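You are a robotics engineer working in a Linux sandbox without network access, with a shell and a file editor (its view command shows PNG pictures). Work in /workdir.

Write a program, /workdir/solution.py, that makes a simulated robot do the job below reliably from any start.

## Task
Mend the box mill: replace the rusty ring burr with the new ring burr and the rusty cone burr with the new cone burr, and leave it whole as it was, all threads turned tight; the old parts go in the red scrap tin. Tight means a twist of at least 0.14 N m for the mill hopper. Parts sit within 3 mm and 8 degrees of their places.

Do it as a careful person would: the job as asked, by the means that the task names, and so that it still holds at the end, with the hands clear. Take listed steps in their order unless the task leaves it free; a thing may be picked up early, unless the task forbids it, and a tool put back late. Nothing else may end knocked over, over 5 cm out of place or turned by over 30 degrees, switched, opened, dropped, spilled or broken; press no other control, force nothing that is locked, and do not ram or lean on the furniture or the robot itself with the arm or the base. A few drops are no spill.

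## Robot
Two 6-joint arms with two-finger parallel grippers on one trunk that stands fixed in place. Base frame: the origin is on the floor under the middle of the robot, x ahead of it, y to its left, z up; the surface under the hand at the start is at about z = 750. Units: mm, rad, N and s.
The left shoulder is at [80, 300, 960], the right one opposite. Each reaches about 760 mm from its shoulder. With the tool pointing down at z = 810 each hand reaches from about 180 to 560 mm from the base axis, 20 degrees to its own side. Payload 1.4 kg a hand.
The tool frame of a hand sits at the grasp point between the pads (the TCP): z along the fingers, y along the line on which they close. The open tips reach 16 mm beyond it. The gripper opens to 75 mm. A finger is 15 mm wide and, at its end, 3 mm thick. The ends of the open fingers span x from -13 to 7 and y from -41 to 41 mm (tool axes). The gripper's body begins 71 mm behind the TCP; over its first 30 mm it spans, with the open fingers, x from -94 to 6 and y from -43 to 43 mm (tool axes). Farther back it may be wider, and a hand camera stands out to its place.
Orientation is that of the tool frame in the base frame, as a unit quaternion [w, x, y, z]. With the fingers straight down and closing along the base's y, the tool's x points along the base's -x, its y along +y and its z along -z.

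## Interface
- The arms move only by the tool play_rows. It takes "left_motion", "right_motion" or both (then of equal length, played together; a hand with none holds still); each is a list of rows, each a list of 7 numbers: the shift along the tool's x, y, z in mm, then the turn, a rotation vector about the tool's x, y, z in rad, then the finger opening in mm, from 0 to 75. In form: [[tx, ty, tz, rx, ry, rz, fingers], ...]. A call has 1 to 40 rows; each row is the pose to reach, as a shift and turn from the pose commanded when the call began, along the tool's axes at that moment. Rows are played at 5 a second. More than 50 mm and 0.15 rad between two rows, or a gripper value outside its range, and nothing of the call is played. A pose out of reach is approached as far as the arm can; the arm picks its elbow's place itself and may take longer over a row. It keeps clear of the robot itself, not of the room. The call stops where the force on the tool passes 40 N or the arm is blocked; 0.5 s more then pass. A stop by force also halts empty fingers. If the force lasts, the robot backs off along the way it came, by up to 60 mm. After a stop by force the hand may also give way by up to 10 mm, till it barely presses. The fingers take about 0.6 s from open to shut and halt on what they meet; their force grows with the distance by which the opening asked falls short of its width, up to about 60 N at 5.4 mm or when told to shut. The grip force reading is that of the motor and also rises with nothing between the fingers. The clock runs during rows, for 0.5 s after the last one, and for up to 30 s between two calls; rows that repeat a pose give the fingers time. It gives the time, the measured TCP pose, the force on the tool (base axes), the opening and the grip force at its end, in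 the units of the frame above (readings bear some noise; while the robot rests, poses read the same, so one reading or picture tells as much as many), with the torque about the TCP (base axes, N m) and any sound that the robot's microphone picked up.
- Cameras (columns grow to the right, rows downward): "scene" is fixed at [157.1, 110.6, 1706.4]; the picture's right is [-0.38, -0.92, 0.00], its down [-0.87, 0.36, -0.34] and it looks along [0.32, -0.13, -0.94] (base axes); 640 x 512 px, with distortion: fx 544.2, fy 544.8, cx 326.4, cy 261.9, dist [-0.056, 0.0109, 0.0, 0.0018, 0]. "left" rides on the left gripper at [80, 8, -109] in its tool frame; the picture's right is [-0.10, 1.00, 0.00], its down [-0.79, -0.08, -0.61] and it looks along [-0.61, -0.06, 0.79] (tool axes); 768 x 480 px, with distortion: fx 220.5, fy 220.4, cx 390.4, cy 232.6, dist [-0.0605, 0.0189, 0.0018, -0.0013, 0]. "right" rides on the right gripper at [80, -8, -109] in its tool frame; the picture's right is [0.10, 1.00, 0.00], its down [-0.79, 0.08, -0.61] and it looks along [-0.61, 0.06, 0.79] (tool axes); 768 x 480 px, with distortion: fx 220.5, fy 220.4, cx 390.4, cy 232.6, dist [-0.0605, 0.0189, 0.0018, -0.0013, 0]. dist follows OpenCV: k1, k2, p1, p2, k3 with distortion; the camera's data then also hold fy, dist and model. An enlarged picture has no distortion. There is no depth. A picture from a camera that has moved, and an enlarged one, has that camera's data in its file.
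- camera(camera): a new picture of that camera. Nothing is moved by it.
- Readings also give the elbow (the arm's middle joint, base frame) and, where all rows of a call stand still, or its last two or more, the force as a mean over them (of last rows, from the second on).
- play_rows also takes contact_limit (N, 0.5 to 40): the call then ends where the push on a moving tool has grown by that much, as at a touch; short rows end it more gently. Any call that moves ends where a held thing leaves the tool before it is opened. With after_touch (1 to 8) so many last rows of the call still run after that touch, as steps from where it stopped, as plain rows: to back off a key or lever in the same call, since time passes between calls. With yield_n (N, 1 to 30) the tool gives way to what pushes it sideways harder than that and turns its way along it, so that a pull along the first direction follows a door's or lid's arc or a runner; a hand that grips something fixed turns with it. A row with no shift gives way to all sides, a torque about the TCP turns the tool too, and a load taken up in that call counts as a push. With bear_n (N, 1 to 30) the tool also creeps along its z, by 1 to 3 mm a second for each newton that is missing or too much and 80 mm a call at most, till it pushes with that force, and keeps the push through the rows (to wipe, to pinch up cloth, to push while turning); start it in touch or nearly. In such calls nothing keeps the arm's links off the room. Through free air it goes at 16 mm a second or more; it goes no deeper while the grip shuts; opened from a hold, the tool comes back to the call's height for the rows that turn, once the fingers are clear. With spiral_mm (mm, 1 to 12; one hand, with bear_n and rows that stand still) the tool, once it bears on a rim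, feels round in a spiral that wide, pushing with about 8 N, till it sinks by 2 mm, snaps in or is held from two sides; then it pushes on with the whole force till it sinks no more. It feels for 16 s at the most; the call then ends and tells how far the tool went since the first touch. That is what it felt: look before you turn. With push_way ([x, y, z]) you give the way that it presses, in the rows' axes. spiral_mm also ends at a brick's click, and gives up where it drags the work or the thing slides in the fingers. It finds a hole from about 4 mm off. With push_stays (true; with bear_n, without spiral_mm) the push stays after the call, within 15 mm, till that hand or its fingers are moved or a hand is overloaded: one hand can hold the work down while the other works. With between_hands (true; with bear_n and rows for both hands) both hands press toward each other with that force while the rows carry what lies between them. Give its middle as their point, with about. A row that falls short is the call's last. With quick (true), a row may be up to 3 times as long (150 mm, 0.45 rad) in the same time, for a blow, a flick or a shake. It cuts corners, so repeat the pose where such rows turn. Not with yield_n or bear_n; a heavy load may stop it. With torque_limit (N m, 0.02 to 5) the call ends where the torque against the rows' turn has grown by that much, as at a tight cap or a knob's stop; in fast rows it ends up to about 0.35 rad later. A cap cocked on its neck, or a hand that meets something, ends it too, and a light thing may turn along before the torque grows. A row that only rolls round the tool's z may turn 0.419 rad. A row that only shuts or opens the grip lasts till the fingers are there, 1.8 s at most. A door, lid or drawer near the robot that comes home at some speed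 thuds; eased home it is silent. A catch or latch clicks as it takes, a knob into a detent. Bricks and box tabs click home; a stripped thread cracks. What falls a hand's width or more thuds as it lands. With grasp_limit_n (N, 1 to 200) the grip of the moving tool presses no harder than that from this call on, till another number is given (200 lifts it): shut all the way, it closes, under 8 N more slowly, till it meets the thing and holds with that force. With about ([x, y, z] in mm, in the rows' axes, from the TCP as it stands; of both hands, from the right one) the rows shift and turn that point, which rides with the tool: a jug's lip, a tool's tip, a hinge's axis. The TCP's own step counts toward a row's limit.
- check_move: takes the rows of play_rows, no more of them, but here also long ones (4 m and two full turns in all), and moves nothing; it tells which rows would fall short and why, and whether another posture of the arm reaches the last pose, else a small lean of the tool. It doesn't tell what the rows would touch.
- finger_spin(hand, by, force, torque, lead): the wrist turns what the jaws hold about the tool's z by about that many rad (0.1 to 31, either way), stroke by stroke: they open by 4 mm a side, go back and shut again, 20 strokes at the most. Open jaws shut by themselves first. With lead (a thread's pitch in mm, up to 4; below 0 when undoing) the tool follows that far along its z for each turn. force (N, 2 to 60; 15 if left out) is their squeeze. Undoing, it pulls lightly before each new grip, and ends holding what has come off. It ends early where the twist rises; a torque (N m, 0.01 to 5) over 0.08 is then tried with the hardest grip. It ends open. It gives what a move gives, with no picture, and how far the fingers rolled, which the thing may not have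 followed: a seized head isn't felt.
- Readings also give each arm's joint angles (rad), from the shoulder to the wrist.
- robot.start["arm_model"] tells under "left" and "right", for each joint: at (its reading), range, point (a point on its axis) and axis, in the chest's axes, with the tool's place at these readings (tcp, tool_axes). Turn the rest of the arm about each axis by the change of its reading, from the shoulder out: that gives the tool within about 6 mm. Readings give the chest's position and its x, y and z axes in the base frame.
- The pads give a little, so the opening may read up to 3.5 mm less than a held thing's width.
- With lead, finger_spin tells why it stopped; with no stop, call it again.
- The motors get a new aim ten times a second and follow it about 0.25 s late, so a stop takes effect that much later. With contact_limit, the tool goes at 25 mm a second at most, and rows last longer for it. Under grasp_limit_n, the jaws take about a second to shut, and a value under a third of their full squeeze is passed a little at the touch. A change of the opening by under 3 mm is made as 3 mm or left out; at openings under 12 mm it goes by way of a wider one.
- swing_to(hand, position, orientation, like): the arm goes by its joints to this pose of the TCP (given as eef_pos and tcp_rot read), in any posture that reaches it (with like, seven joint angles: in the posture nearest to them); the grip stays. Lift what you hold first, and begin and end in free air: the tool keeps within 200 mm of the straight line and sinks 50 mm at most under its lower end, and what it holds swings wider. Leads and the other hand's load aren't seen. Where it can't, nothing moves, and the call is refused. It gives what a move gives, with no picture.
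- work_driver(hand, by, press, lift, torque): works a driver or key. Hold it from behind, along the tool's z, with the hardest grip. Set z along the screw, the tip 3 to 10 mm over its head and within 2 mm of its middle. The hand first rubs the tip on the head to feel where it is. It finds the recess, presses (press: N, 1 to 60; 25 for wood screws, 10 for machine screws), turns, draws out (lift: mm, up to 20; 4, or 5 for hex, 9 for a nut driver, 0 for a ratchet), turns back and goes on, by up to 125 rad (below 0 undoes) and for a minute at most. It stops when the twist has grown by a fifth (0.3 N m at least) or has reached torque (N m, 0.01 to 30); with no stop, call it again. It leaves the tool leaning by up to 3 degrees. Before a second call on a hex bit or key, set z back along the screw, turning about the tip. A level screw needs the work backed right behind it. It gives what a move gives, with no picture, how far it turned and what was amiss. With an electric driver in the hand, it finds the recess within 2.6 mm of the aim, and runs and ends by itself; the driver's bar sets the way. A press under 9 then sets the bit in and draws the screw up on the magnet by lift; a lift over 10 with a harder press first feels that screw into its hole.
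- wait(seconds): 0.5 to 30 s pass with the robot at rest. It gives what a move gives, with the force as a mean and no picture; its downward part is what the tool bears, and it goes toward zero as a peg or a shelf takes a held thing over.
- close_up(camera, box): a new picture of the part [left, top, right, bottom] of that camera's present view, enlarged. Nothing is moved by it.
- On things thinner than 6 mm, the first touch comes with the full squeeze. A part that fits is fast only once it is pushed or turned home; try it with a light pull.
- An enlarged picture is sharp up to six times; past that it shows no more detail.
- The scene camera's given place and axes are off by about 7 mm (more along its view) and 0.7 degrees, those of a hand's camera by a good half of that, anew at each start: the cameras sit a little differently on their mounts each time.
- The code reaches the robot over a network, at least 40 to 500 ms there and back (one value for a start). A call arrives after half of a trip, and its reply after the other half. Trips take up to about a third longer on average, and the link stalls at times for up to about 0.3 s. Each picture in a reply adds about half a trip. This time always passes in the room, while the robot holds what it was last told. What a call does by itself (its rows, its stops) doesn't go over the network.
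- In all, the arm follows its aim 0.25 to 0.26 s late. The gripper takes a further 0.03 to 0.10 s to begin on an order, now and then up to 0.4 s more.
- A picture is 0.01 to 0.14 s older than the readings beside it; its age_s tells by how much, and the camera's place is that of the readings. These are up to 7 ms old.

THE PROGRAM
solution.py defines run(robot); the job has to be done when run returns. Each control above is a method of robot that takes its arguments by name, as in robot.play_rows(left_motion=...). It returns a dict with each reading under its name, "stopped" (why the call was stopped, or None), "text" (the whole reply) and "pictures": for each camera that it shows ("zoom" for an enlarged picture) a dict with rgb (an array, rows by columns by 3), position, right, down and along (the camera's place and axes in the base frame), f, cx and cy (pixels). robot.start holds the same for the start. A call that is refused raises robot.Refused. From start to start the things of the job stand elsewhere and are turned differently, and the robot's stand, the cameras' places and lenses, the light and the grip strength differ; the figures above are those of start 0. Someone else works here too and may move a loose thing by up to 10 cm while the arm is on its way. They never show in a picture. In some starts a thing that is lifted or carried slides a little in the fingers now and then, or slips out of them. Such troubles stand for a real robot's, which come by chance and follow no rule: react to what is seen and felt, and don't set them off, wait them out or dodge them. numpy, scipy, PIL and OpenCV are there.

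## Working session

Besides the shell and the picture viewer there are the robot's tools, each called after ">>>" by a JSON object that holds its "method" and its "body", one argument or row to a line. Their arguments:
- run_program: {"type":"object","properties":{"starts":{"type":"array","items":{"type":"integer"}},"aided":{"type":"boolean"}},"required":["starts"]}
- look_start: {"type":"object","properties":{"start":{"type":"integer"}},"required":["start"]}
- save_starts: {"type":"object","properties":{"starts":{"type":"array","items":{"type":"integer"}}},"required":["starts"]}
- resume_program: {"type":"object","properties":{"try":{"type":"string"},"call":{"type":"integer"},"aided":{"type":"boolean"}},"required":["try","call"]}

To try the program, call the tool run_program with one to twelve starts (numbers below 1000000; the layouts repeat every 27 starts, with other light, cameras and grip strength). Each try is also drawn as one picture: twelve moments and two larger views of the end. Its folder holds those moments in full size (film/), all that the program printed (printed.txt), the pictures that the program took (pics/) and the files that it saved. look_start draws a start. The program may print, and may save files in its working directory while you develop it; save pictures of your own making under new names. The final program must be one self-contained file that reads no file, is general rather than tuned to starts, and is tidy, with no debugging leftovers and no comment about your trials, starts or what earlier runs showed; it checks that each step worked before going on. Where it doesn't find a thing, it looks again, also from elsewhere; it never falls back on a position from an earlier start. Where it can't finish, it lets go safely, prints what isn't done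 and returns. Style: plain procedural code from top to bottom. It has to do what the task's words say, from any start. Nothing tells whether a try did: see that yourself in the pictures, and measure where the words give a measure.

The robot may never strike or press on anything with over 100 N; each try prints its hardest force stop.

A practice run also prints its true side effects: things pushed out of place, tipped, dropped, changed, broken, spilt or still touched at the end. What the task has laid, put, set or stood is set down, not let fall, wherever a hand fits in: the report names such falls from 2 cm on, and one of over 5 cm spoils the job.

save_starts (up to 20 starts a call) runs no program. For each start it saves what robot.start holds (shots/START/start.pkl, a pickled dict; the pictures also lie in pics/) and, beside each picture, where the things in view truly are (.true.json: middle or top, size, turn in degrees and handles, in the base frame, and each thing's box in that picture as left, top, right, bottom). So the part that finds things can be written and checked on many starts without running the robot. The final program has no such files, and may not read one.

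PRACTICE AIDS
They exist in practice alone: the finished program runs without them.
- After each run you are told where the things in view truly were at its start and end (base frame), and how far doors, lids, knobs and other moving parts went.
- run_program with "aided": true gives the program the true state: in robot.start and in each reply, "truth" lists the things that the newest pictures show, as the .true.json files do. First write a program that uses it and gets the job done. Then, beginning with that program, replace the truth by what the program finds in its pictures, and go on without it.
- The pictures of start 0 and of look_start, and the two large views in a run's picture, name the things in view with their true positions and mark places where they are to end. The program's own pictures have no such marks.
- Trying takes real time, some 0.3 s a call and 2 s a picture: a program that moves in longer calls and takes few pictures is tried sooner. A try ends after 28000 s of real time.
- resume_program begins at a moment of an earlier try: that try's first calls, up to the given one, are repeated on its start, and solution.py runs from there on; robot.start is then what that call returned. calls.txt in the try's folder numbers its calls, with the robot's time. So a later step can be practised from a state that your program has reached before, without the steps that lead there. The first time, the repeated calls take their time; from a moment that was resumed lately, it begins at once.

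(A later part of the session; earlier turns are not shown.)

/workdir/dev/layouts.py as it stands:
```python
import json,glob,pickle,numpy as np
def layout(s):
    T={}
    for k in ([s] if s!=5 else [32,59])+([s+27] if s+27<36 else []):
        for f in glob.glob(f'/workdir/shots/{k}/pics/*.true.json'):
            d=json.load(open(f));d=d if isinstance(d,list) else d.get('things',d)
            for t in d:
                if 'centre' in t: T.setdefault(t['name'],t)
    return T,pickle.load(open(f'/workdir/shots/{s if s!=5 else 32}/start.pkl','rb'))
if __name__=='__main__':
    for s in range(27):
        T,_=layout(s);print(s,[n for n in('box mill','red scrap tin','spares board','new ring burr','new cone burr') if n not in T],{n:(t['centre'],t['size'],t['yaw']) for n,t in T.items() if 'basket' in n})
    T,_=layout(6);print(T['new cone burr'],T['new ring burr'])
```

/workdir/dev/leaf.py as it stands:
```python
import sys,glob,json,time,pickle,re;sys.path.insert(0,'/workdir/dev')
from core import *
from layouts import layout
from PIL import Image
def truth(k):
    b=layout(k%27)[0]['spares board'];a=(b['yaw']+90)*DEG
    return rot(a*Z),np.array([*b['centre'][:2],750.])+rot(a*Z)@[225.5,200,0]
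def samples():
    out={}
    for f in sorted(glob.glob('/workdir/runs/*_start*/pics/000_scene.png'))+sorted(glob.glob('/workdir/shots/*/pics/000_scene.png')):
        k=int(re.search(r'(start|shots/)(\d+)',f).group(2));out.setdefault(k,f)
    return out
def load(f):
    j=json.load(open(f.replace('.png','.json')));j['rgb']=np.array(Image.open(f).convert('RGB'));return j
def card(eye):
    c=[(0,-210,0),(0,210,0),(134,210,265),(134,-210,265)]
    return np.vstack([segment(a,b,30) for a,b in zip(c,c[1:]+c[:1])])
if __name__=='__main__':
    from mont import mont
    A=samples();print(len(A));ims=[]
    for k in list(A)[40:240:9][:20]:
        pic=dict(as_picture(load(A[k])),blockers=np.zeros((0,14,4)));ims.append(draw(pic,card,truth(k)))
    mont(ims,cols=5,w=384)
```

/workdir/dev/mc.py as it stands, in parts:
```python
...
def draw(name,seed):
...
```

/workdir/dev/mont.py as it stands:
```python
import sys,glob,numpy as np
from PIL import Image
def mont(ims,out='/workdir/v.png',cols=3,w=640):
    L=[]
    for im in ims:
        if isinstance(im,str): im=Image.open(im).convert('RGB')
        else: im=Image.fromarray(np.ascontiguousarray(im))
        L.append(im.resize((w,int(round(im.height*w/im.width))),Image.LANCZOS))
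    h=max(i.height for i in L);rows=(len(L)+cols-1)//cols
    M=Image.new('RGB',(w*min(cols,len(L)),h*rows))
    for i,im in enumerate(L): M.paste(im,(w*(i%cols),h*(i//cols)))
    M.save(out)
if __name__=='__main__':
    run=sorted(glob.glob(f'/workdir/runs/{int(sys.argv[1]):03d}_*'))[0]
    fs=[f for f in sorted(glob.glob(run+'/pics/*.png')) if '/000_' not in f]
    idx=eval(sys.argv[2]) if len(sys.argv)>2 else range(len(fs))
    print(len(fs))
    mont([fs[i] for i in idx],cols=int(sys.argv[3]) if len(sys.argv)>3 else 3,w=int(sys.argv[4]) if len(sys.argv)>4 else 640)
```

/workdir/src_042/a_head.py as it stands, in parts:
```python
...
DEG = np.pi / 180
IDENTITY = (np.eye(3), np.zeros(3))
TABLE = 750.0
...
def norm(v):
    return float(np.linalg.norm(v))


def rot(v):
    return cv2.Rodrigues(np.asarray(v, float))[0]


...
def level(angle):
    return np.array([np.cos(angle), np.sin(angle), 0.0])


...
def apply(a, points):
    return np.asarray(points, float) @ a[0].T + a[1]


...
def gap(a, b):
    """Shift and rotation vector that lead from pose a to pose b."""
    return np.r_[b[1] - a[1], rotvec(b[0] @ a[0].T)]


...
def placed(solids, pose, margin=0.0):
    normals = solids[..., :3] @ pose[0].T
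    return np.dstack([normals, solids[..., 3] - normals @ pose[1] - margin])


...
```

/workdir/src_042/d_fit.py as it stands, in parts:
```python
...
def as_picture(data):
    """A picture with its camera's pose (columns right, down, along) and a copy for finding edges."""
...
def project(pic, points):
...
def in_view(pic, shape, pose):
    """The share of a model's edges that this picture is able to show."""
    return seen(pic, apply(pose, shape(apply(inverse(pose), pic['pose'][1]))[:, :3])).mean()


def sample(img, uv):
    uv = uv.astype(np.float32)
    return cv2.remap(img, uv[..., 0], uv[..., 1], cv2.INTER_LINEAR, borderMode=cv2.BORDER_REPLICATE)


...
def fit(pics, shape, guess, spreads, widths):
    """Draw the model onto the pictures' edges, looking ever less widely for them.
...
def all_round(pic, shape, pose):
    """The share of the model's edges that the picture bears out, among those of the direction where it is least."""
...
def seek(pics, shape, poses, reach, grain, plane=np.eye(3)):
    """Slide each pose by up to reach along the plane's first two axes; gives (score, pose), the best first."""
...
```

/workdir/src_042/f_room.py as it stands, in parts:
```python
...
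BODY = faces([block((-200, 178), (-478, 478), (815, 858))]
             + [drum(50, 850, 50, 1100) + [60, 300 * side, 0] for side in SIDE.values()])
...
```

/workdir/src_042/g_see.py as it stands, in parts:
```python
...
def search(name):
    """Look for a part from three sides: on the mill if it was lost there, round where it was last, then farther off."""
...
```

View /workdir/v.png

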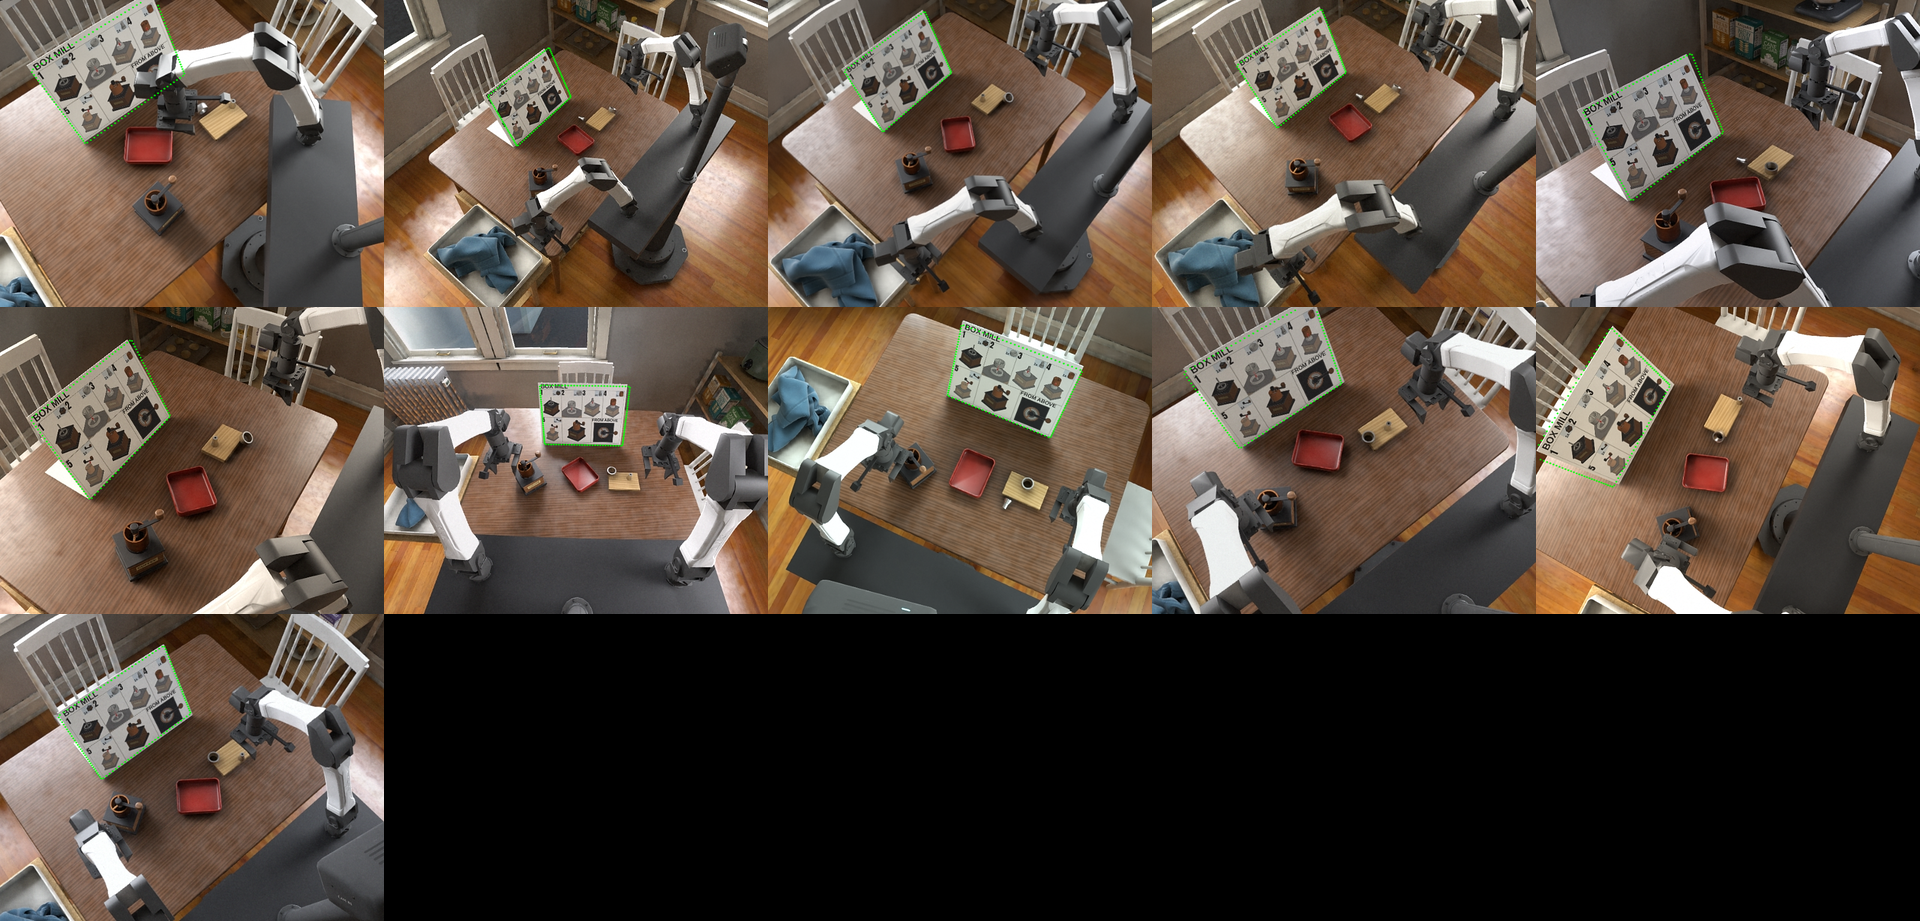

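```bash
cd /workdir; cat > dev/leaf2.py <<'EOF'
from leaf import *
def find(data,close=5):
    plain=cv2.morphologyEx(data['rgb'],cv2.MORPH_CLOSE,np.ones((close,close)))
    pic=dict(as_picture(dict(data,rgb=plain)),blockers=placed(BODY,IDENTITY))
    guesses=[(rot((side+turn)*DEG*Z),out*level(side*DEG)+TABLE*Z) for out in range(550,950,80) for side in range(-72,75,6) for turn in range(-30,35,5)]
    res=[]
    for s0,g in seek([pic],card,guesses,45,7)[:12]:
        s,p=fit([pic],card,g,((25,25,8),(1,1,3)),(14,14,10,7,5,4,3,3))
        res.append((s*min(1,in_view(pic,card,p)/.7),p,s0))
    return sorted(res,key=lambda r:-r[0])
if __name__=='__main__':
    A=samples()
    for k in sorted(A)[int(sys.argv[1])::2]:
        t=time.time();res=find(load(A[k]));T=truth(k);e=lambda p:np.r_[T[0].T@(p[1]-T[1]),gap(T,p)[5]/DEG]
        wrong=[r for r in res if norm(e(r[1])[:2])>45]
        print(k,'score %.2f seek %.2f'%(res[0][0],res[0][2]),'err',e(res[0][1]).round(0),'best wrong %.2f'%(wrong[0][0] if wrong else 0),'%.1fs'%(time.time()-t),flush=True)
EOF
cd dev; (python3 leaf2.py 0 > /tmp/a.txt & python3 leaf2.py 1 > /tmp/b.txt; wait); cat /tmp/a.txt /tmp/b.txt | sort -k3 -n | head -30; python3 - <<'EOF'
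import re,numpy as np
E=[[float(x) for x in re.search(r'\[(.*)\]',l).group(1).split()]+[float(l.split('wrong')[1].split()[0])] for f in('/tmp/a.txt','/tmp/b.txt') for l in open(f)]
E=np.array(E);print(len(E),np.percentile(E,[0,5,50,95,100],axis=0))
EOF
```

```text
89 score 0.31 seek 0.42 err [   6. -420.   -1.   -1.] best wrong 0.31 1.3s
16 score 0.45 seek 0.28 err [ -0. -77.   2.  -1.] best wrong 0.45 1.3s
151 score 0.49 seek 0.37 err [-12. -13.   6.  -1.] best wrong 0.37 1.6s
139 score 0.56 seek 0.35 err [-320.  564.   -2.   91.] best wrong 0.56 1.5s
156 score 0.57 seek 0.36 err [-10. -21.  17.   0.] best wrong 0.52 1.6s
112 score 0.59 seek 0.45 err [10.  5.  8.  0.] best wrong 0.48 1.5s
166 score 0.61 seek 0.39 err [  8. -27.  14.  -0.] best wrong 0.48 1.3s
165 score 0.62 seek 0.38 err [-0. 13.  6.  2.] best wrong 0.43 1.5s
193 score 0.62 seek 0.39 err [ 15. -17.  15.  -1.] best wrong 0.36 1.4s
70 score 0.62 seek 0.38 err [46.  8.  6.  1.] best wrong 0.62 1.9s
4 score 0.63 seek 0.45 err [ 6. -5. 13.  0.] best wrong 0.46 2.4s
159 score 0.64 seek 0.34 err [-10. -84.   6.   0.] best wrong 0.64 1.5s
160 score 0.64 seek 0.51 err [ 10. -14.  -0.  -1.] best wrong 0.62 1.6s
189 score 0.64 seek 0.45 err [-4. -8.  5. -0.] best wrong 0.38 1.3s
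71 score 0.64 seek 0.47 err [ 22. -18.  12.   0.] best wrong 0.46 2.2s
8 score 0.64 seek 0.37 err [ 15. -19.  -1.  -1.] best wrong 0.29 1.7s
176 score 0.65 seek 0.47 err [ -1. -11.   5.  -0.] best wrong 0.41 1.3s
178 score 0.65 seek 0.49 err [15.  6.  5.  1.] best wrong 0.51 1.5s
23 score 0.65 seek 0.42 err [ -7. -19.   8.  -0.] best wrong 0.54 1.8s
66 score 0.65 seek 0.47 err [-3. -7. -3. -0.] best wrong 0.32 1.4s
73 score 0.65 seek 0.39 err [-29.  16.   9.   2.] best wrong 0.00 1.7s
0 score 0.66 seek 0.46 err [ 5. 16. -4.  0.] best wrong 0.32 2.3s
120 score 0.66 seek 0.32 err [ -9. -29.  -8.  -0.] best wrong 0.60 1.6s
122 score 0.66 seek 0.37 err [32. -4. -3.  1.] best wrong 0.37 1.6s
127 score 0.66 seek 0.40 err [-16.  20.  11.   1.] best wrong 0.44 1.7s
31 score 0.66 seek 0.37 err [22. 17. -4.  0.] best wrong 0.41 2.1s
35 score 0.66 seek 0.36 err [  7. -25.   4.  -2.] best wrong 0.29 1.7s
91 score 0.66 seek 0.45 err [ -5. -84.  10.   0.] best wrong 0.66 2.3s
106 score 0.67 seek 0.49 err [-3. -2.  6.  2.] best wrong 0.51 2.5s
12 score 0.67 seek 0.46 err [  2. -21.   4.  -0.] best wrong 0.33 1.4s
136 [[-3.200e+02 -4.200e+02 -1.800e+01 -5.000e+00  0.000e+00]
 [-1.725e+01 -6.875e+01 -7.000e+00 -2.250e+00  0.000e+00]
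 [ 2.000e+00 -5.000e-01  5.000e+00  0.000e+00  4.100e-01]
 [ 2.425e+01  2.375e+01  1.725e+01  2.000e+00  7.000e-01]
 [ 5.500e+01  5.640e+02  2.400e+01  9.100e+01  8.600e-01]]
```

```bash
cd /workdir; cat > dev/leaf3.py <<'EOF'
from leaf import *
def pale(rgb):
    rgb=rgb.astype(np.float32)+1
    return ((rgb.min(2)/rgb.max(2)-.65)/.15).clip(0,1)*(rgb.mean(2)/np.median(rgb)-.6).clip(0,.4)/.4
FACE=np.array([[134*t,y,265*t] for t in np.linspace(.03,.97,9) for y in np.linspace(-200,200,13)])
RIM=np.array([[134*t,y,265*t] for t in (.03,) for y in np.linspace(-200,200,21)]+[[134*t,y,265*t] for t in np.linspace(.1,.9,8) for y in (-203,203)])
FRONT=np.array([[-15,y,0] for y in np.linspace(-200,200,21)])
def find(data,close):
    plain=cv2.morphologyEx(data['rgb'],cv2.MORPH_CLOSE,np.ones((close,close)))
    pic=dict(as_picture(dict(data,rgb=plain)),blockers=placed(BODY,IDENTITY));P=pale(data['rgb'])
    guesses=[(rot((side+turn)*DEG*Z),out*level(side*DEG)+TABLE*Z) for out in range(550,950,80) for side in range(-72,75,6) for turn in range(-30,35,3)]
    tint=lambda p,pts:float(sample(P,project(pic,apply(p,pts))[None]).mean())
    guesses=[g for g in guesses if tint(g,FACE)>.3]
    res=[]
    for s0,g in seek([pic],card,guesses,45,7)[:30]:
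        s,p=fit([pic],card,g,((25,25,8),(1,1,3)),(14,14,10,7,5,4,3,3))
        res.append((s,in_view(pic,card,p),all_round(pic,card,p),tint(p,FACE),tint(p,RIM),tint(p,FRONT),p))
    return res,pic['pose'][1]
if __name__=='__main__':
    A=samples();close=int(sys.argv[1]);t=time.time()
    pickle.dump({k:(find(load(A[k]),close),truth(k)) for k in A},open('/tmp/leaf%d.pkl'%close,'wb'));print((time.time()-t)/len(A))
EOF
cd dev; (python3 leaf3.py 1 & python3 leaf3.py 5; wait); cat > leaf4.py <<'EOF'
from leaf import *
for close in(1,5):
  D=pickle.load(open('/tmp/leaf%d.pkl'%close,'rb'))
  for nm,f in dict(edge=lambda r:r[0]*min(1,r[1]/.7),face=lambda r:r[0]*min(1,r[1]/.7)+r[3],rim=lambda r:r[0]*min(1,r[1]/.7)+r[4]-r[5],both=lambda r:r[0]*min(1,r[1]/.7)+r[3]-r[5]).items():
    E=[]
    for k,((res,eye),T) in D.items():
        r=max(res,key=f);p=r[-1];ray=eye+(p[1]-eye)*(eye[2]-TABLE)/(eye[2]-p[1][2])
        E.append([k,f(r),*(T[0].T@(p[1]-T[1]))[:2],*(T[0].T@(ray-T[1]))[:2],gap(T,p)[5]/DEG])
    E=np.array(E);bad=(abs(E[:,2])>45)|(abs(E[:,3])>45)
    print(close,nm,'bad',E[bad][:,[0,1,2,3]].round(2).tolist(),'sd',E[~bad,2:].std(0),'max',abs(E[~bad,2:]).max(0),'min good',np.sort(E[~bad,1])[:4])
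EOF
python3 leaf4.py
```

```text
2.3980993295417115
2.4847180790760937
1 edge bad [[6.0, 0.88, -10.98, 45.27], [64.0, 0.81, -4.08, -87.03], [70.0, 0.65, 46.74, 8.87], [91.0, 0.72, -6.33, -84.09], [139.0, 0.56, -320.57, 561.65], [145.0, 0.84, -2.37, -80.02], [156.0, 0.59, 28.41, 72.68], [157.0, 0.92, -18.37, 50.85], [159.0, 0.66, -10.83, -84.52], [24.0, 0.71, -6.19, -67.01], [172.0, 0.72, 2.51, -61.39], [181.0, 0.78, 53.89, -40.94], [10.0, 0.83, -1.39, -86.04]] sd [12.62 14.72 12.81 15.17  1.28] max [39.63 43.47 40.96 53.43  4.67] min good [0.57 0.57 0.58 0.62]
1 face bad [[6.0, 1.76, -10.98, 45.27], [64.0, 1.68, -4.08, -87.03], [70.0, 1.49, 46.74, 8.87], [91.0, 1.58, -6.33, -84.09], [145.0, 1.66, -2.37, -80.02], [156.0, 1.3, 28.41, 72.68], [157.0, 1.77, -18.37, 50.85], [159.0, 1.45, -10.83, -84.52], [24.0, 1.55, -6.19, -67.01], [172.0, 1.56, 2.51, -61.31], [181.0, 1.62, 53.89, -40.94], [10.0, 1.65, -1.39, -86.04]] sd [13.38 14.7  13.35 15.18  1.42] max [41.93 44.36 41.81 53.43  5.25] min good [1.14 1.4  1.4  1.41]
1 rim bad [[6.0, 1.88, -10.98, 45.27], [64.0, 1.78, -4.08, -87.03], [91.0, 1.71, -6.33, -84.09], [145.0, 1.84, -2.37, -80.02], [157.0, 1.92, -18.37, 50.85], [159.0, 1.58, -10.83, -84.52], [24.0, 1.66, -10.33, -62.04], [172.0, 1.71, 2.51, -61.36], [193.0, 1.2, -278.62, 536.38], [10.0, 1.83, -1.39, -86.04]] sd [11.75 14.64 12.29 15.24  1.47] max [36.95 43.46 41.62 53.43  9.03] min good [0.83 0.87 1.15 1.2 ]
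1 both bad [[6.0, 1.75, -10.98, 45.27], [64.0, 1.68, -4.08, -87.03], [91.0, 1.57, -6.33, -84.09], [145.0, 1.66, -2.37, -80.02], [157.0, 1.77, -18.37, 50.85], [159.0, 1.39, -10.83, -84.52], [24.0, 1.53, -10.33, -62.04], [172.0, 1.56, 2.51, -61.27], [10.0, 1.65, -1.39, -86.04]] sd [11.65 14.77 12.19 15.92  1.3 ] max [36.95 43.46 41.62 53.51  9.03] min good [0.74 0.82 1.09 1.1 ]
5 edge bad [[16.0, 0.45, -265.3, 244.59], [6.0, 0.84, -11.09, 46.58], [64.0, 0.81, -3.74, -87.24], [70.0, 0.62, 46.09, 7.72], [91.0, 0.65, -4.1, -84.41], [139.0, 0.56, -320.25, 563.93], [145.0, 0.87, -1.87, -80.11], [157.0, 0.9, -18.43, 51.21], [159.0, 0.65, -9.56, -83.73], [24.0, 0.68, -8.91, -61.74], [172.0, 0.69, 13.01, -61.44], [181.0, 0.77, 54.23, -40.66], [10.0, 0.79, -0.08, -86.41]] sd [12.86 14.77 13.07 15.24  1.42] max [37.66 44.36 42.56 53.53  5.11] min good [0.5  0.57 0.59 0.6 ]
5 face bad [[16.0, 1.05, -1.16, -81.27], [6.0, 1.71, -11.09, 46.58], [64.0, 1.68, -3.86, -86.82], [70.0, 1.46, 46.09, 7.72], [91.0, 1.49, -1.22, -87.31], [145.0, 1.69, -1.87, -80.11], [157.0, 1.75, -18.43, 51.21], [159.0, 1.44, -9.56, -83.73], [24.0, 1.54, -8.95, -61.76], [172.0, 1.53, 2.38, -60.59], [181.0, 1.61, 54.23, -40.66], [10.0, 1.6, 0.07, -86.43]] sd [13.02 14.8  13.03 15.3   1.47] max [37.66 44.34 42.56 53.53  5.09] min good [1.33 1.34 1.35 1.39]
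5 rim bad [[16.0, 0.8, -1.16, -81.27], [6.0, 1.83, -11.09, 46.58], [64.0, 1.78, -3.74, -87.24], [91.0, 1.64, -4.35, -84.33], [145.0, 1.87, -1.87, -80.11], [157.0, 1.9, -18.43, 51.21], [159.0, 1.57, -9.42, -84.79], [24.0, 1.61, -8.95, -61.76], [172.0, 1.66, 3.15, -61.22], [10.0, 1.79, -0.08, -86.41]] sd [11.92 14.93 12.46 15.38  1.37] max [39.59 43.8  41.76 53.53  8.89] min good [0.8  0.94 1.02 1.08]
5 both bad [[16.0, 0.79, -1.16, -81.27], [6.0, 1.71, -11.09, 46.58], [64.0, 1.68, -3.86, -86.82], [70.0, 0.78, 45.6, 7.23], [91.0, 1.48, -4.35, -84.33], [145.0, 1.69, -1.87, -80.11], [157.0, 1.75, -18.43, 51.21], [159.0, 1.38, -9.56, -83.73], [24.0, 1.52, -8.91, -61.74], [172.0, 1.51, 2.38, -60.59], [10.0, 1.6, 0.07, -86.43]] sd [11.48 14.62 11.94 15.1   1.07] max [36.73 43.8  41.76 53.53  3.87] min good [0.9  0.99 1.02 1.09]
```

```bash
cd /workdir; md5sum solution.py dev/solution_042.py; cd dev; python3 - <<'EOF'
from leaf import *
from mont import mont
D=pickle.load(open('/tmp/leaf1.pkl','rb'));A=samples();ims=[]
f=lambda r:r[0]*min(1,r[1]/.7)+r[3]-r[5]
low=sorted(D,key=lambda k:f(max(D[k][0][0],key=f)))[:3];print(low)
for k in [6,64,91,145,157,159,24,172,10]+low:
    (res,eye),T=D[k];pic=dict(as_picture(load(A[k])),blockers=np.zeros((0,14,4)))
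    im=draw(pic,card,T,col=(255,0,0));im=draw(pic,card,max(res,key=f)[-1],im);cv2.putText(im,str(k),(8,34),0,1.2,(255,255,0),3);ims.append(im)
mont(ims,cols=4,w=480)
EOF
```

```text
c1185509fd038a24b7453a41ddb9542e  solution.py
c1185509fd038a24b7453a41ddb9542e  dev/solution_042.py
[151, 70, 16]
```

View /workdir/v.png

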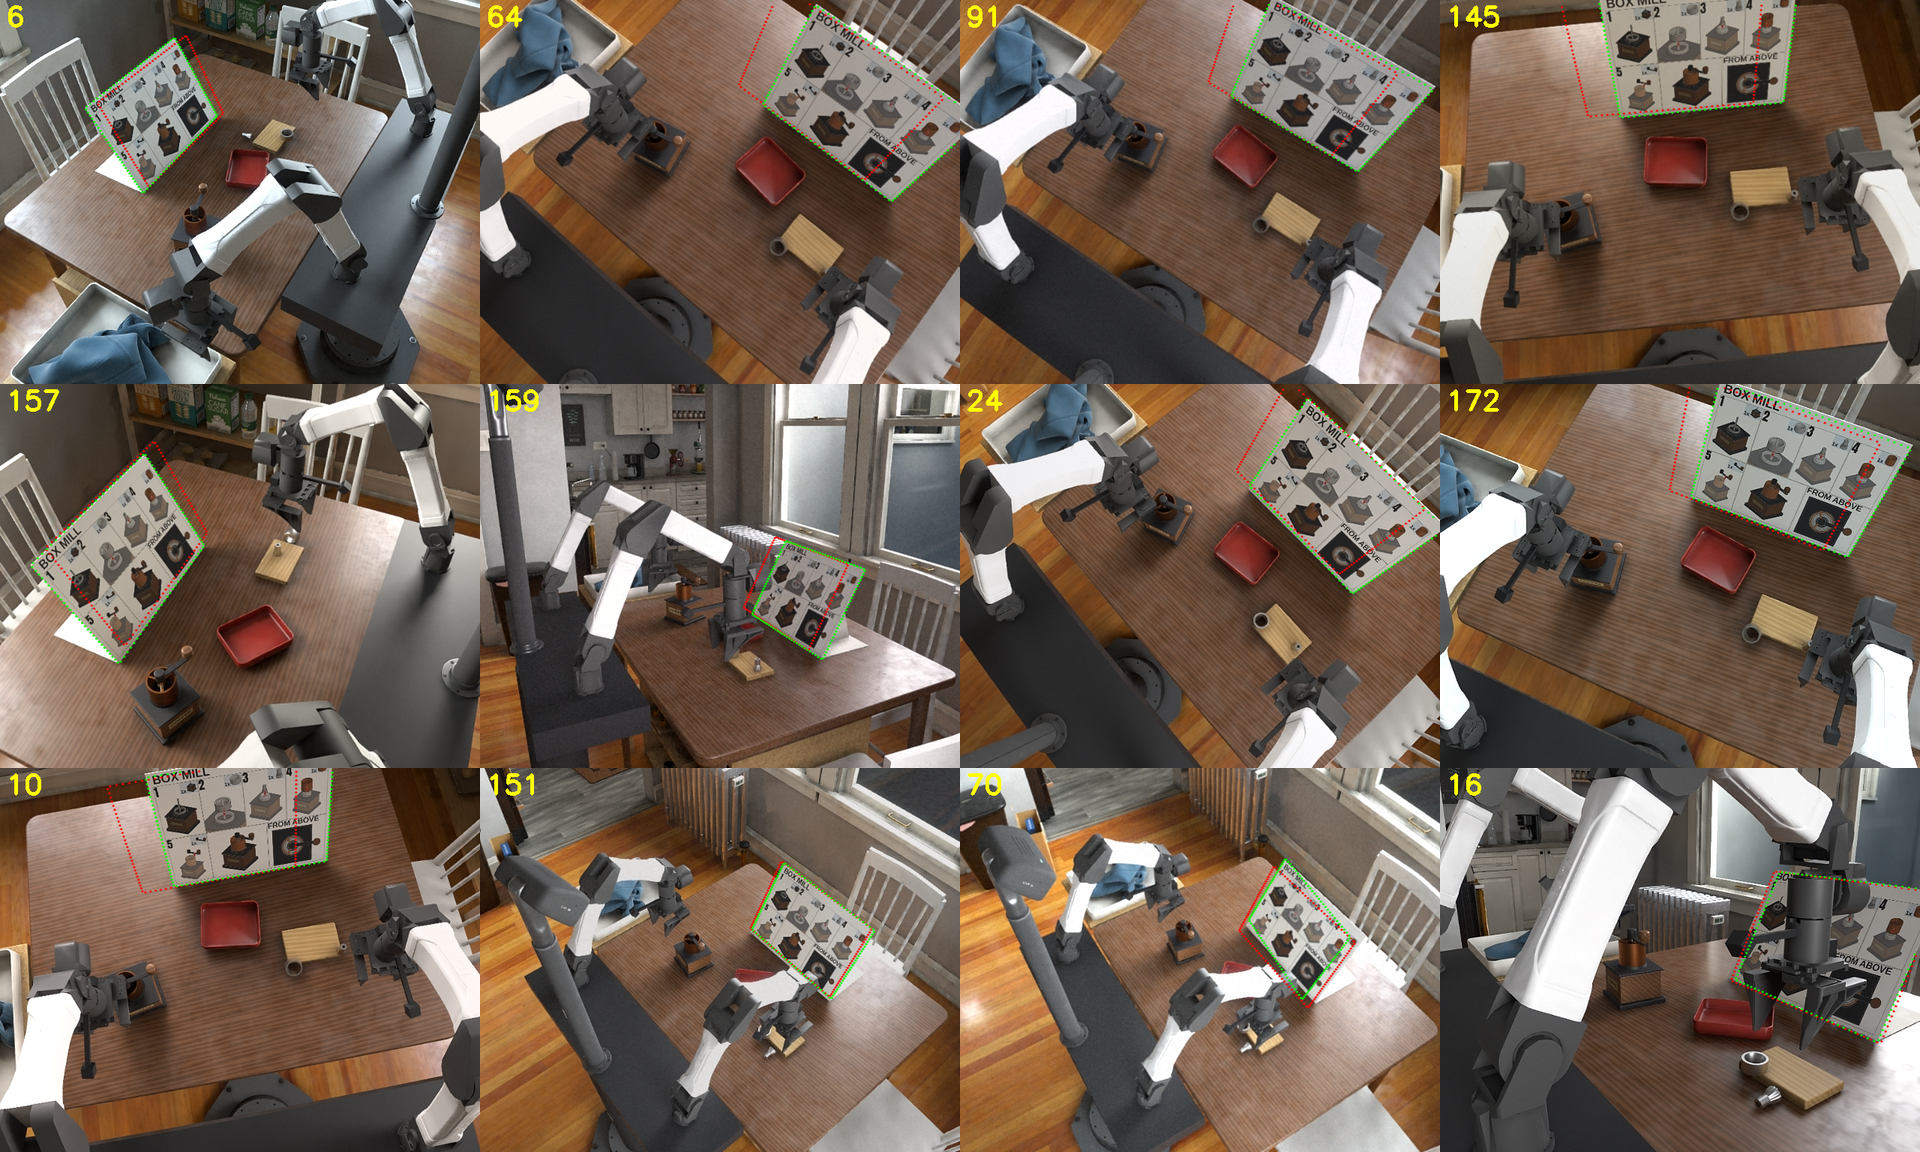

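```bash
cd /workdir; md5sum solution.py dev/solution_042.py; diff -r src src_042 && echo same; wc -l src/*.py solution.py; cat dev/leaf3.py; cat dev/leaf.py
```

```text
c1185509fd038a24b7453a41ddb9542e  solution.py
c1185509fd038a24b7453a41ddb9542e  dev/solution_042.py
same
   134 src/a_head.py
   148 src/b_arm.py
   185 src/c_edges.py
   193 src/d_fit.py
    69 src/e_state.py
   141 src/f_room.py
   352 src/g_see.py
   191 src/h_plan.py
   268 src/i_work.py
   142 src/j_run.py
  1802 solution.py
  3625 total
from leaf import *
def pale(rgb):
    rgb=rgb.astype(np.float32)+1
    return ((rgb.min(2)/rgb.max(2)-.65)/.15).clip(0,1)*(rgb.mean(2)/np.median(rgb)-.6).clip(0,.4)/.4
FACE=np.array([[134*t,y,265*t] for t in np.linspace(.03,.97,9) for y in np.linspace(-200,200,13)])
RIM=np.array([[134*t,y,265*t] for t in (.03,) for y in np.linspace(-200,200,21)]+[[134*t,y,265*t] for t in np.linspace(.1,.9,8) for y in (-203,203)])
FRONT=np.array([[-15,y,0] for y in np.linspace(-200,200,21)])
def find(data,close):
    plain=cv2.morphologyEx(data['rgb'],cv2.MORPH_CLOSE,np.ones((close,close)))
    pic=dict(as_picture(dict(data,rgb=plain)),blockers=placed(BODY,IDENTITY));P=pale(data['rgb'])
    guesses=[(rot((side+turn)*DEG*Z),out*level(side*DEG)+TABLE*Z) for out in range(550,950,80) for side in range(-72,75,6) for turn in range(-30,35,3)]
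    tint=lambda p,pts:float(sample(P,project(pic,apply(p,pts))[None]).mean())
    guesses=[g for g in guesses if tint(g,FACE)>.3]
    res=[]
    for s0,g in seek([pic],card,guesses,45,7)[:30]:
        s,p=fit([pic],card,g,((25,25,8),(1,1,3)),(14,14,10,7,5,4,3,3))
        res.append((s,in_view(pic,card,p),all_round(pic,card,p),tint(p,FACE),tint(p,RIM),tint(p,FRONT),p))
    return res,pic['pose'][1]
if __name__=='__main__':
    A=samples();close=int(sys.argv[1]);t=time.time()
    pickle.dump({k:(find(load(A[k]),close),truth(k)) for k in A},open('/tmp/leaf%d.pkl'%close,'wb'));print((time.time()-t)/len(A))
import sys,glob,json,time,pickle,re;sys.path.insert(0,'/workdir/dev')
from core import *
from layouts import layout
from PIL import Image
def truth(k):
    b=layout(k%27)[0]['spares board'];a=(b['yaw']+90)*DEG
    return rot(a*Z),np.array([*b['centre'][:2],750.])+rot(a*Z)@[225.5,200,0]
def samples():
    out={}
    for f in sorted(glob.glob('/workdir/runs/*_start*/pics/000_scene.png'))+sorted(glob.glob('/workdir/shots/*/pics/000_scene.png')):
        k=int(re.search(r'(start|shots/)(\d+)',f).group(2));out.setdefault(k,f)
    return out
def load(f):
    j=json.load(open(f.replace('.png','.json')));j['rgb']=np.array(Image.open(f).convert('RGB'));return j
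def card(eye):
    c=[(0,-210,0),(0,210,0),(134,210,265),(134,-210,265)]
    return np.vstack([segment(a,b,30) for a,b in zip(c,c[1:]+c[:1])])
if __name__=='__main__':
    from mont import mont
    A=samples();print(len(A));ims=[]
    for k in list(A)[40:240:9][:20]:
        pic=dict(as_picture(load(A[k])),blockers=np.zeros((0,14,4)));ims.append(draw(pic,card,truth(k)))
    mont(ims,cols=5,w=384)
```

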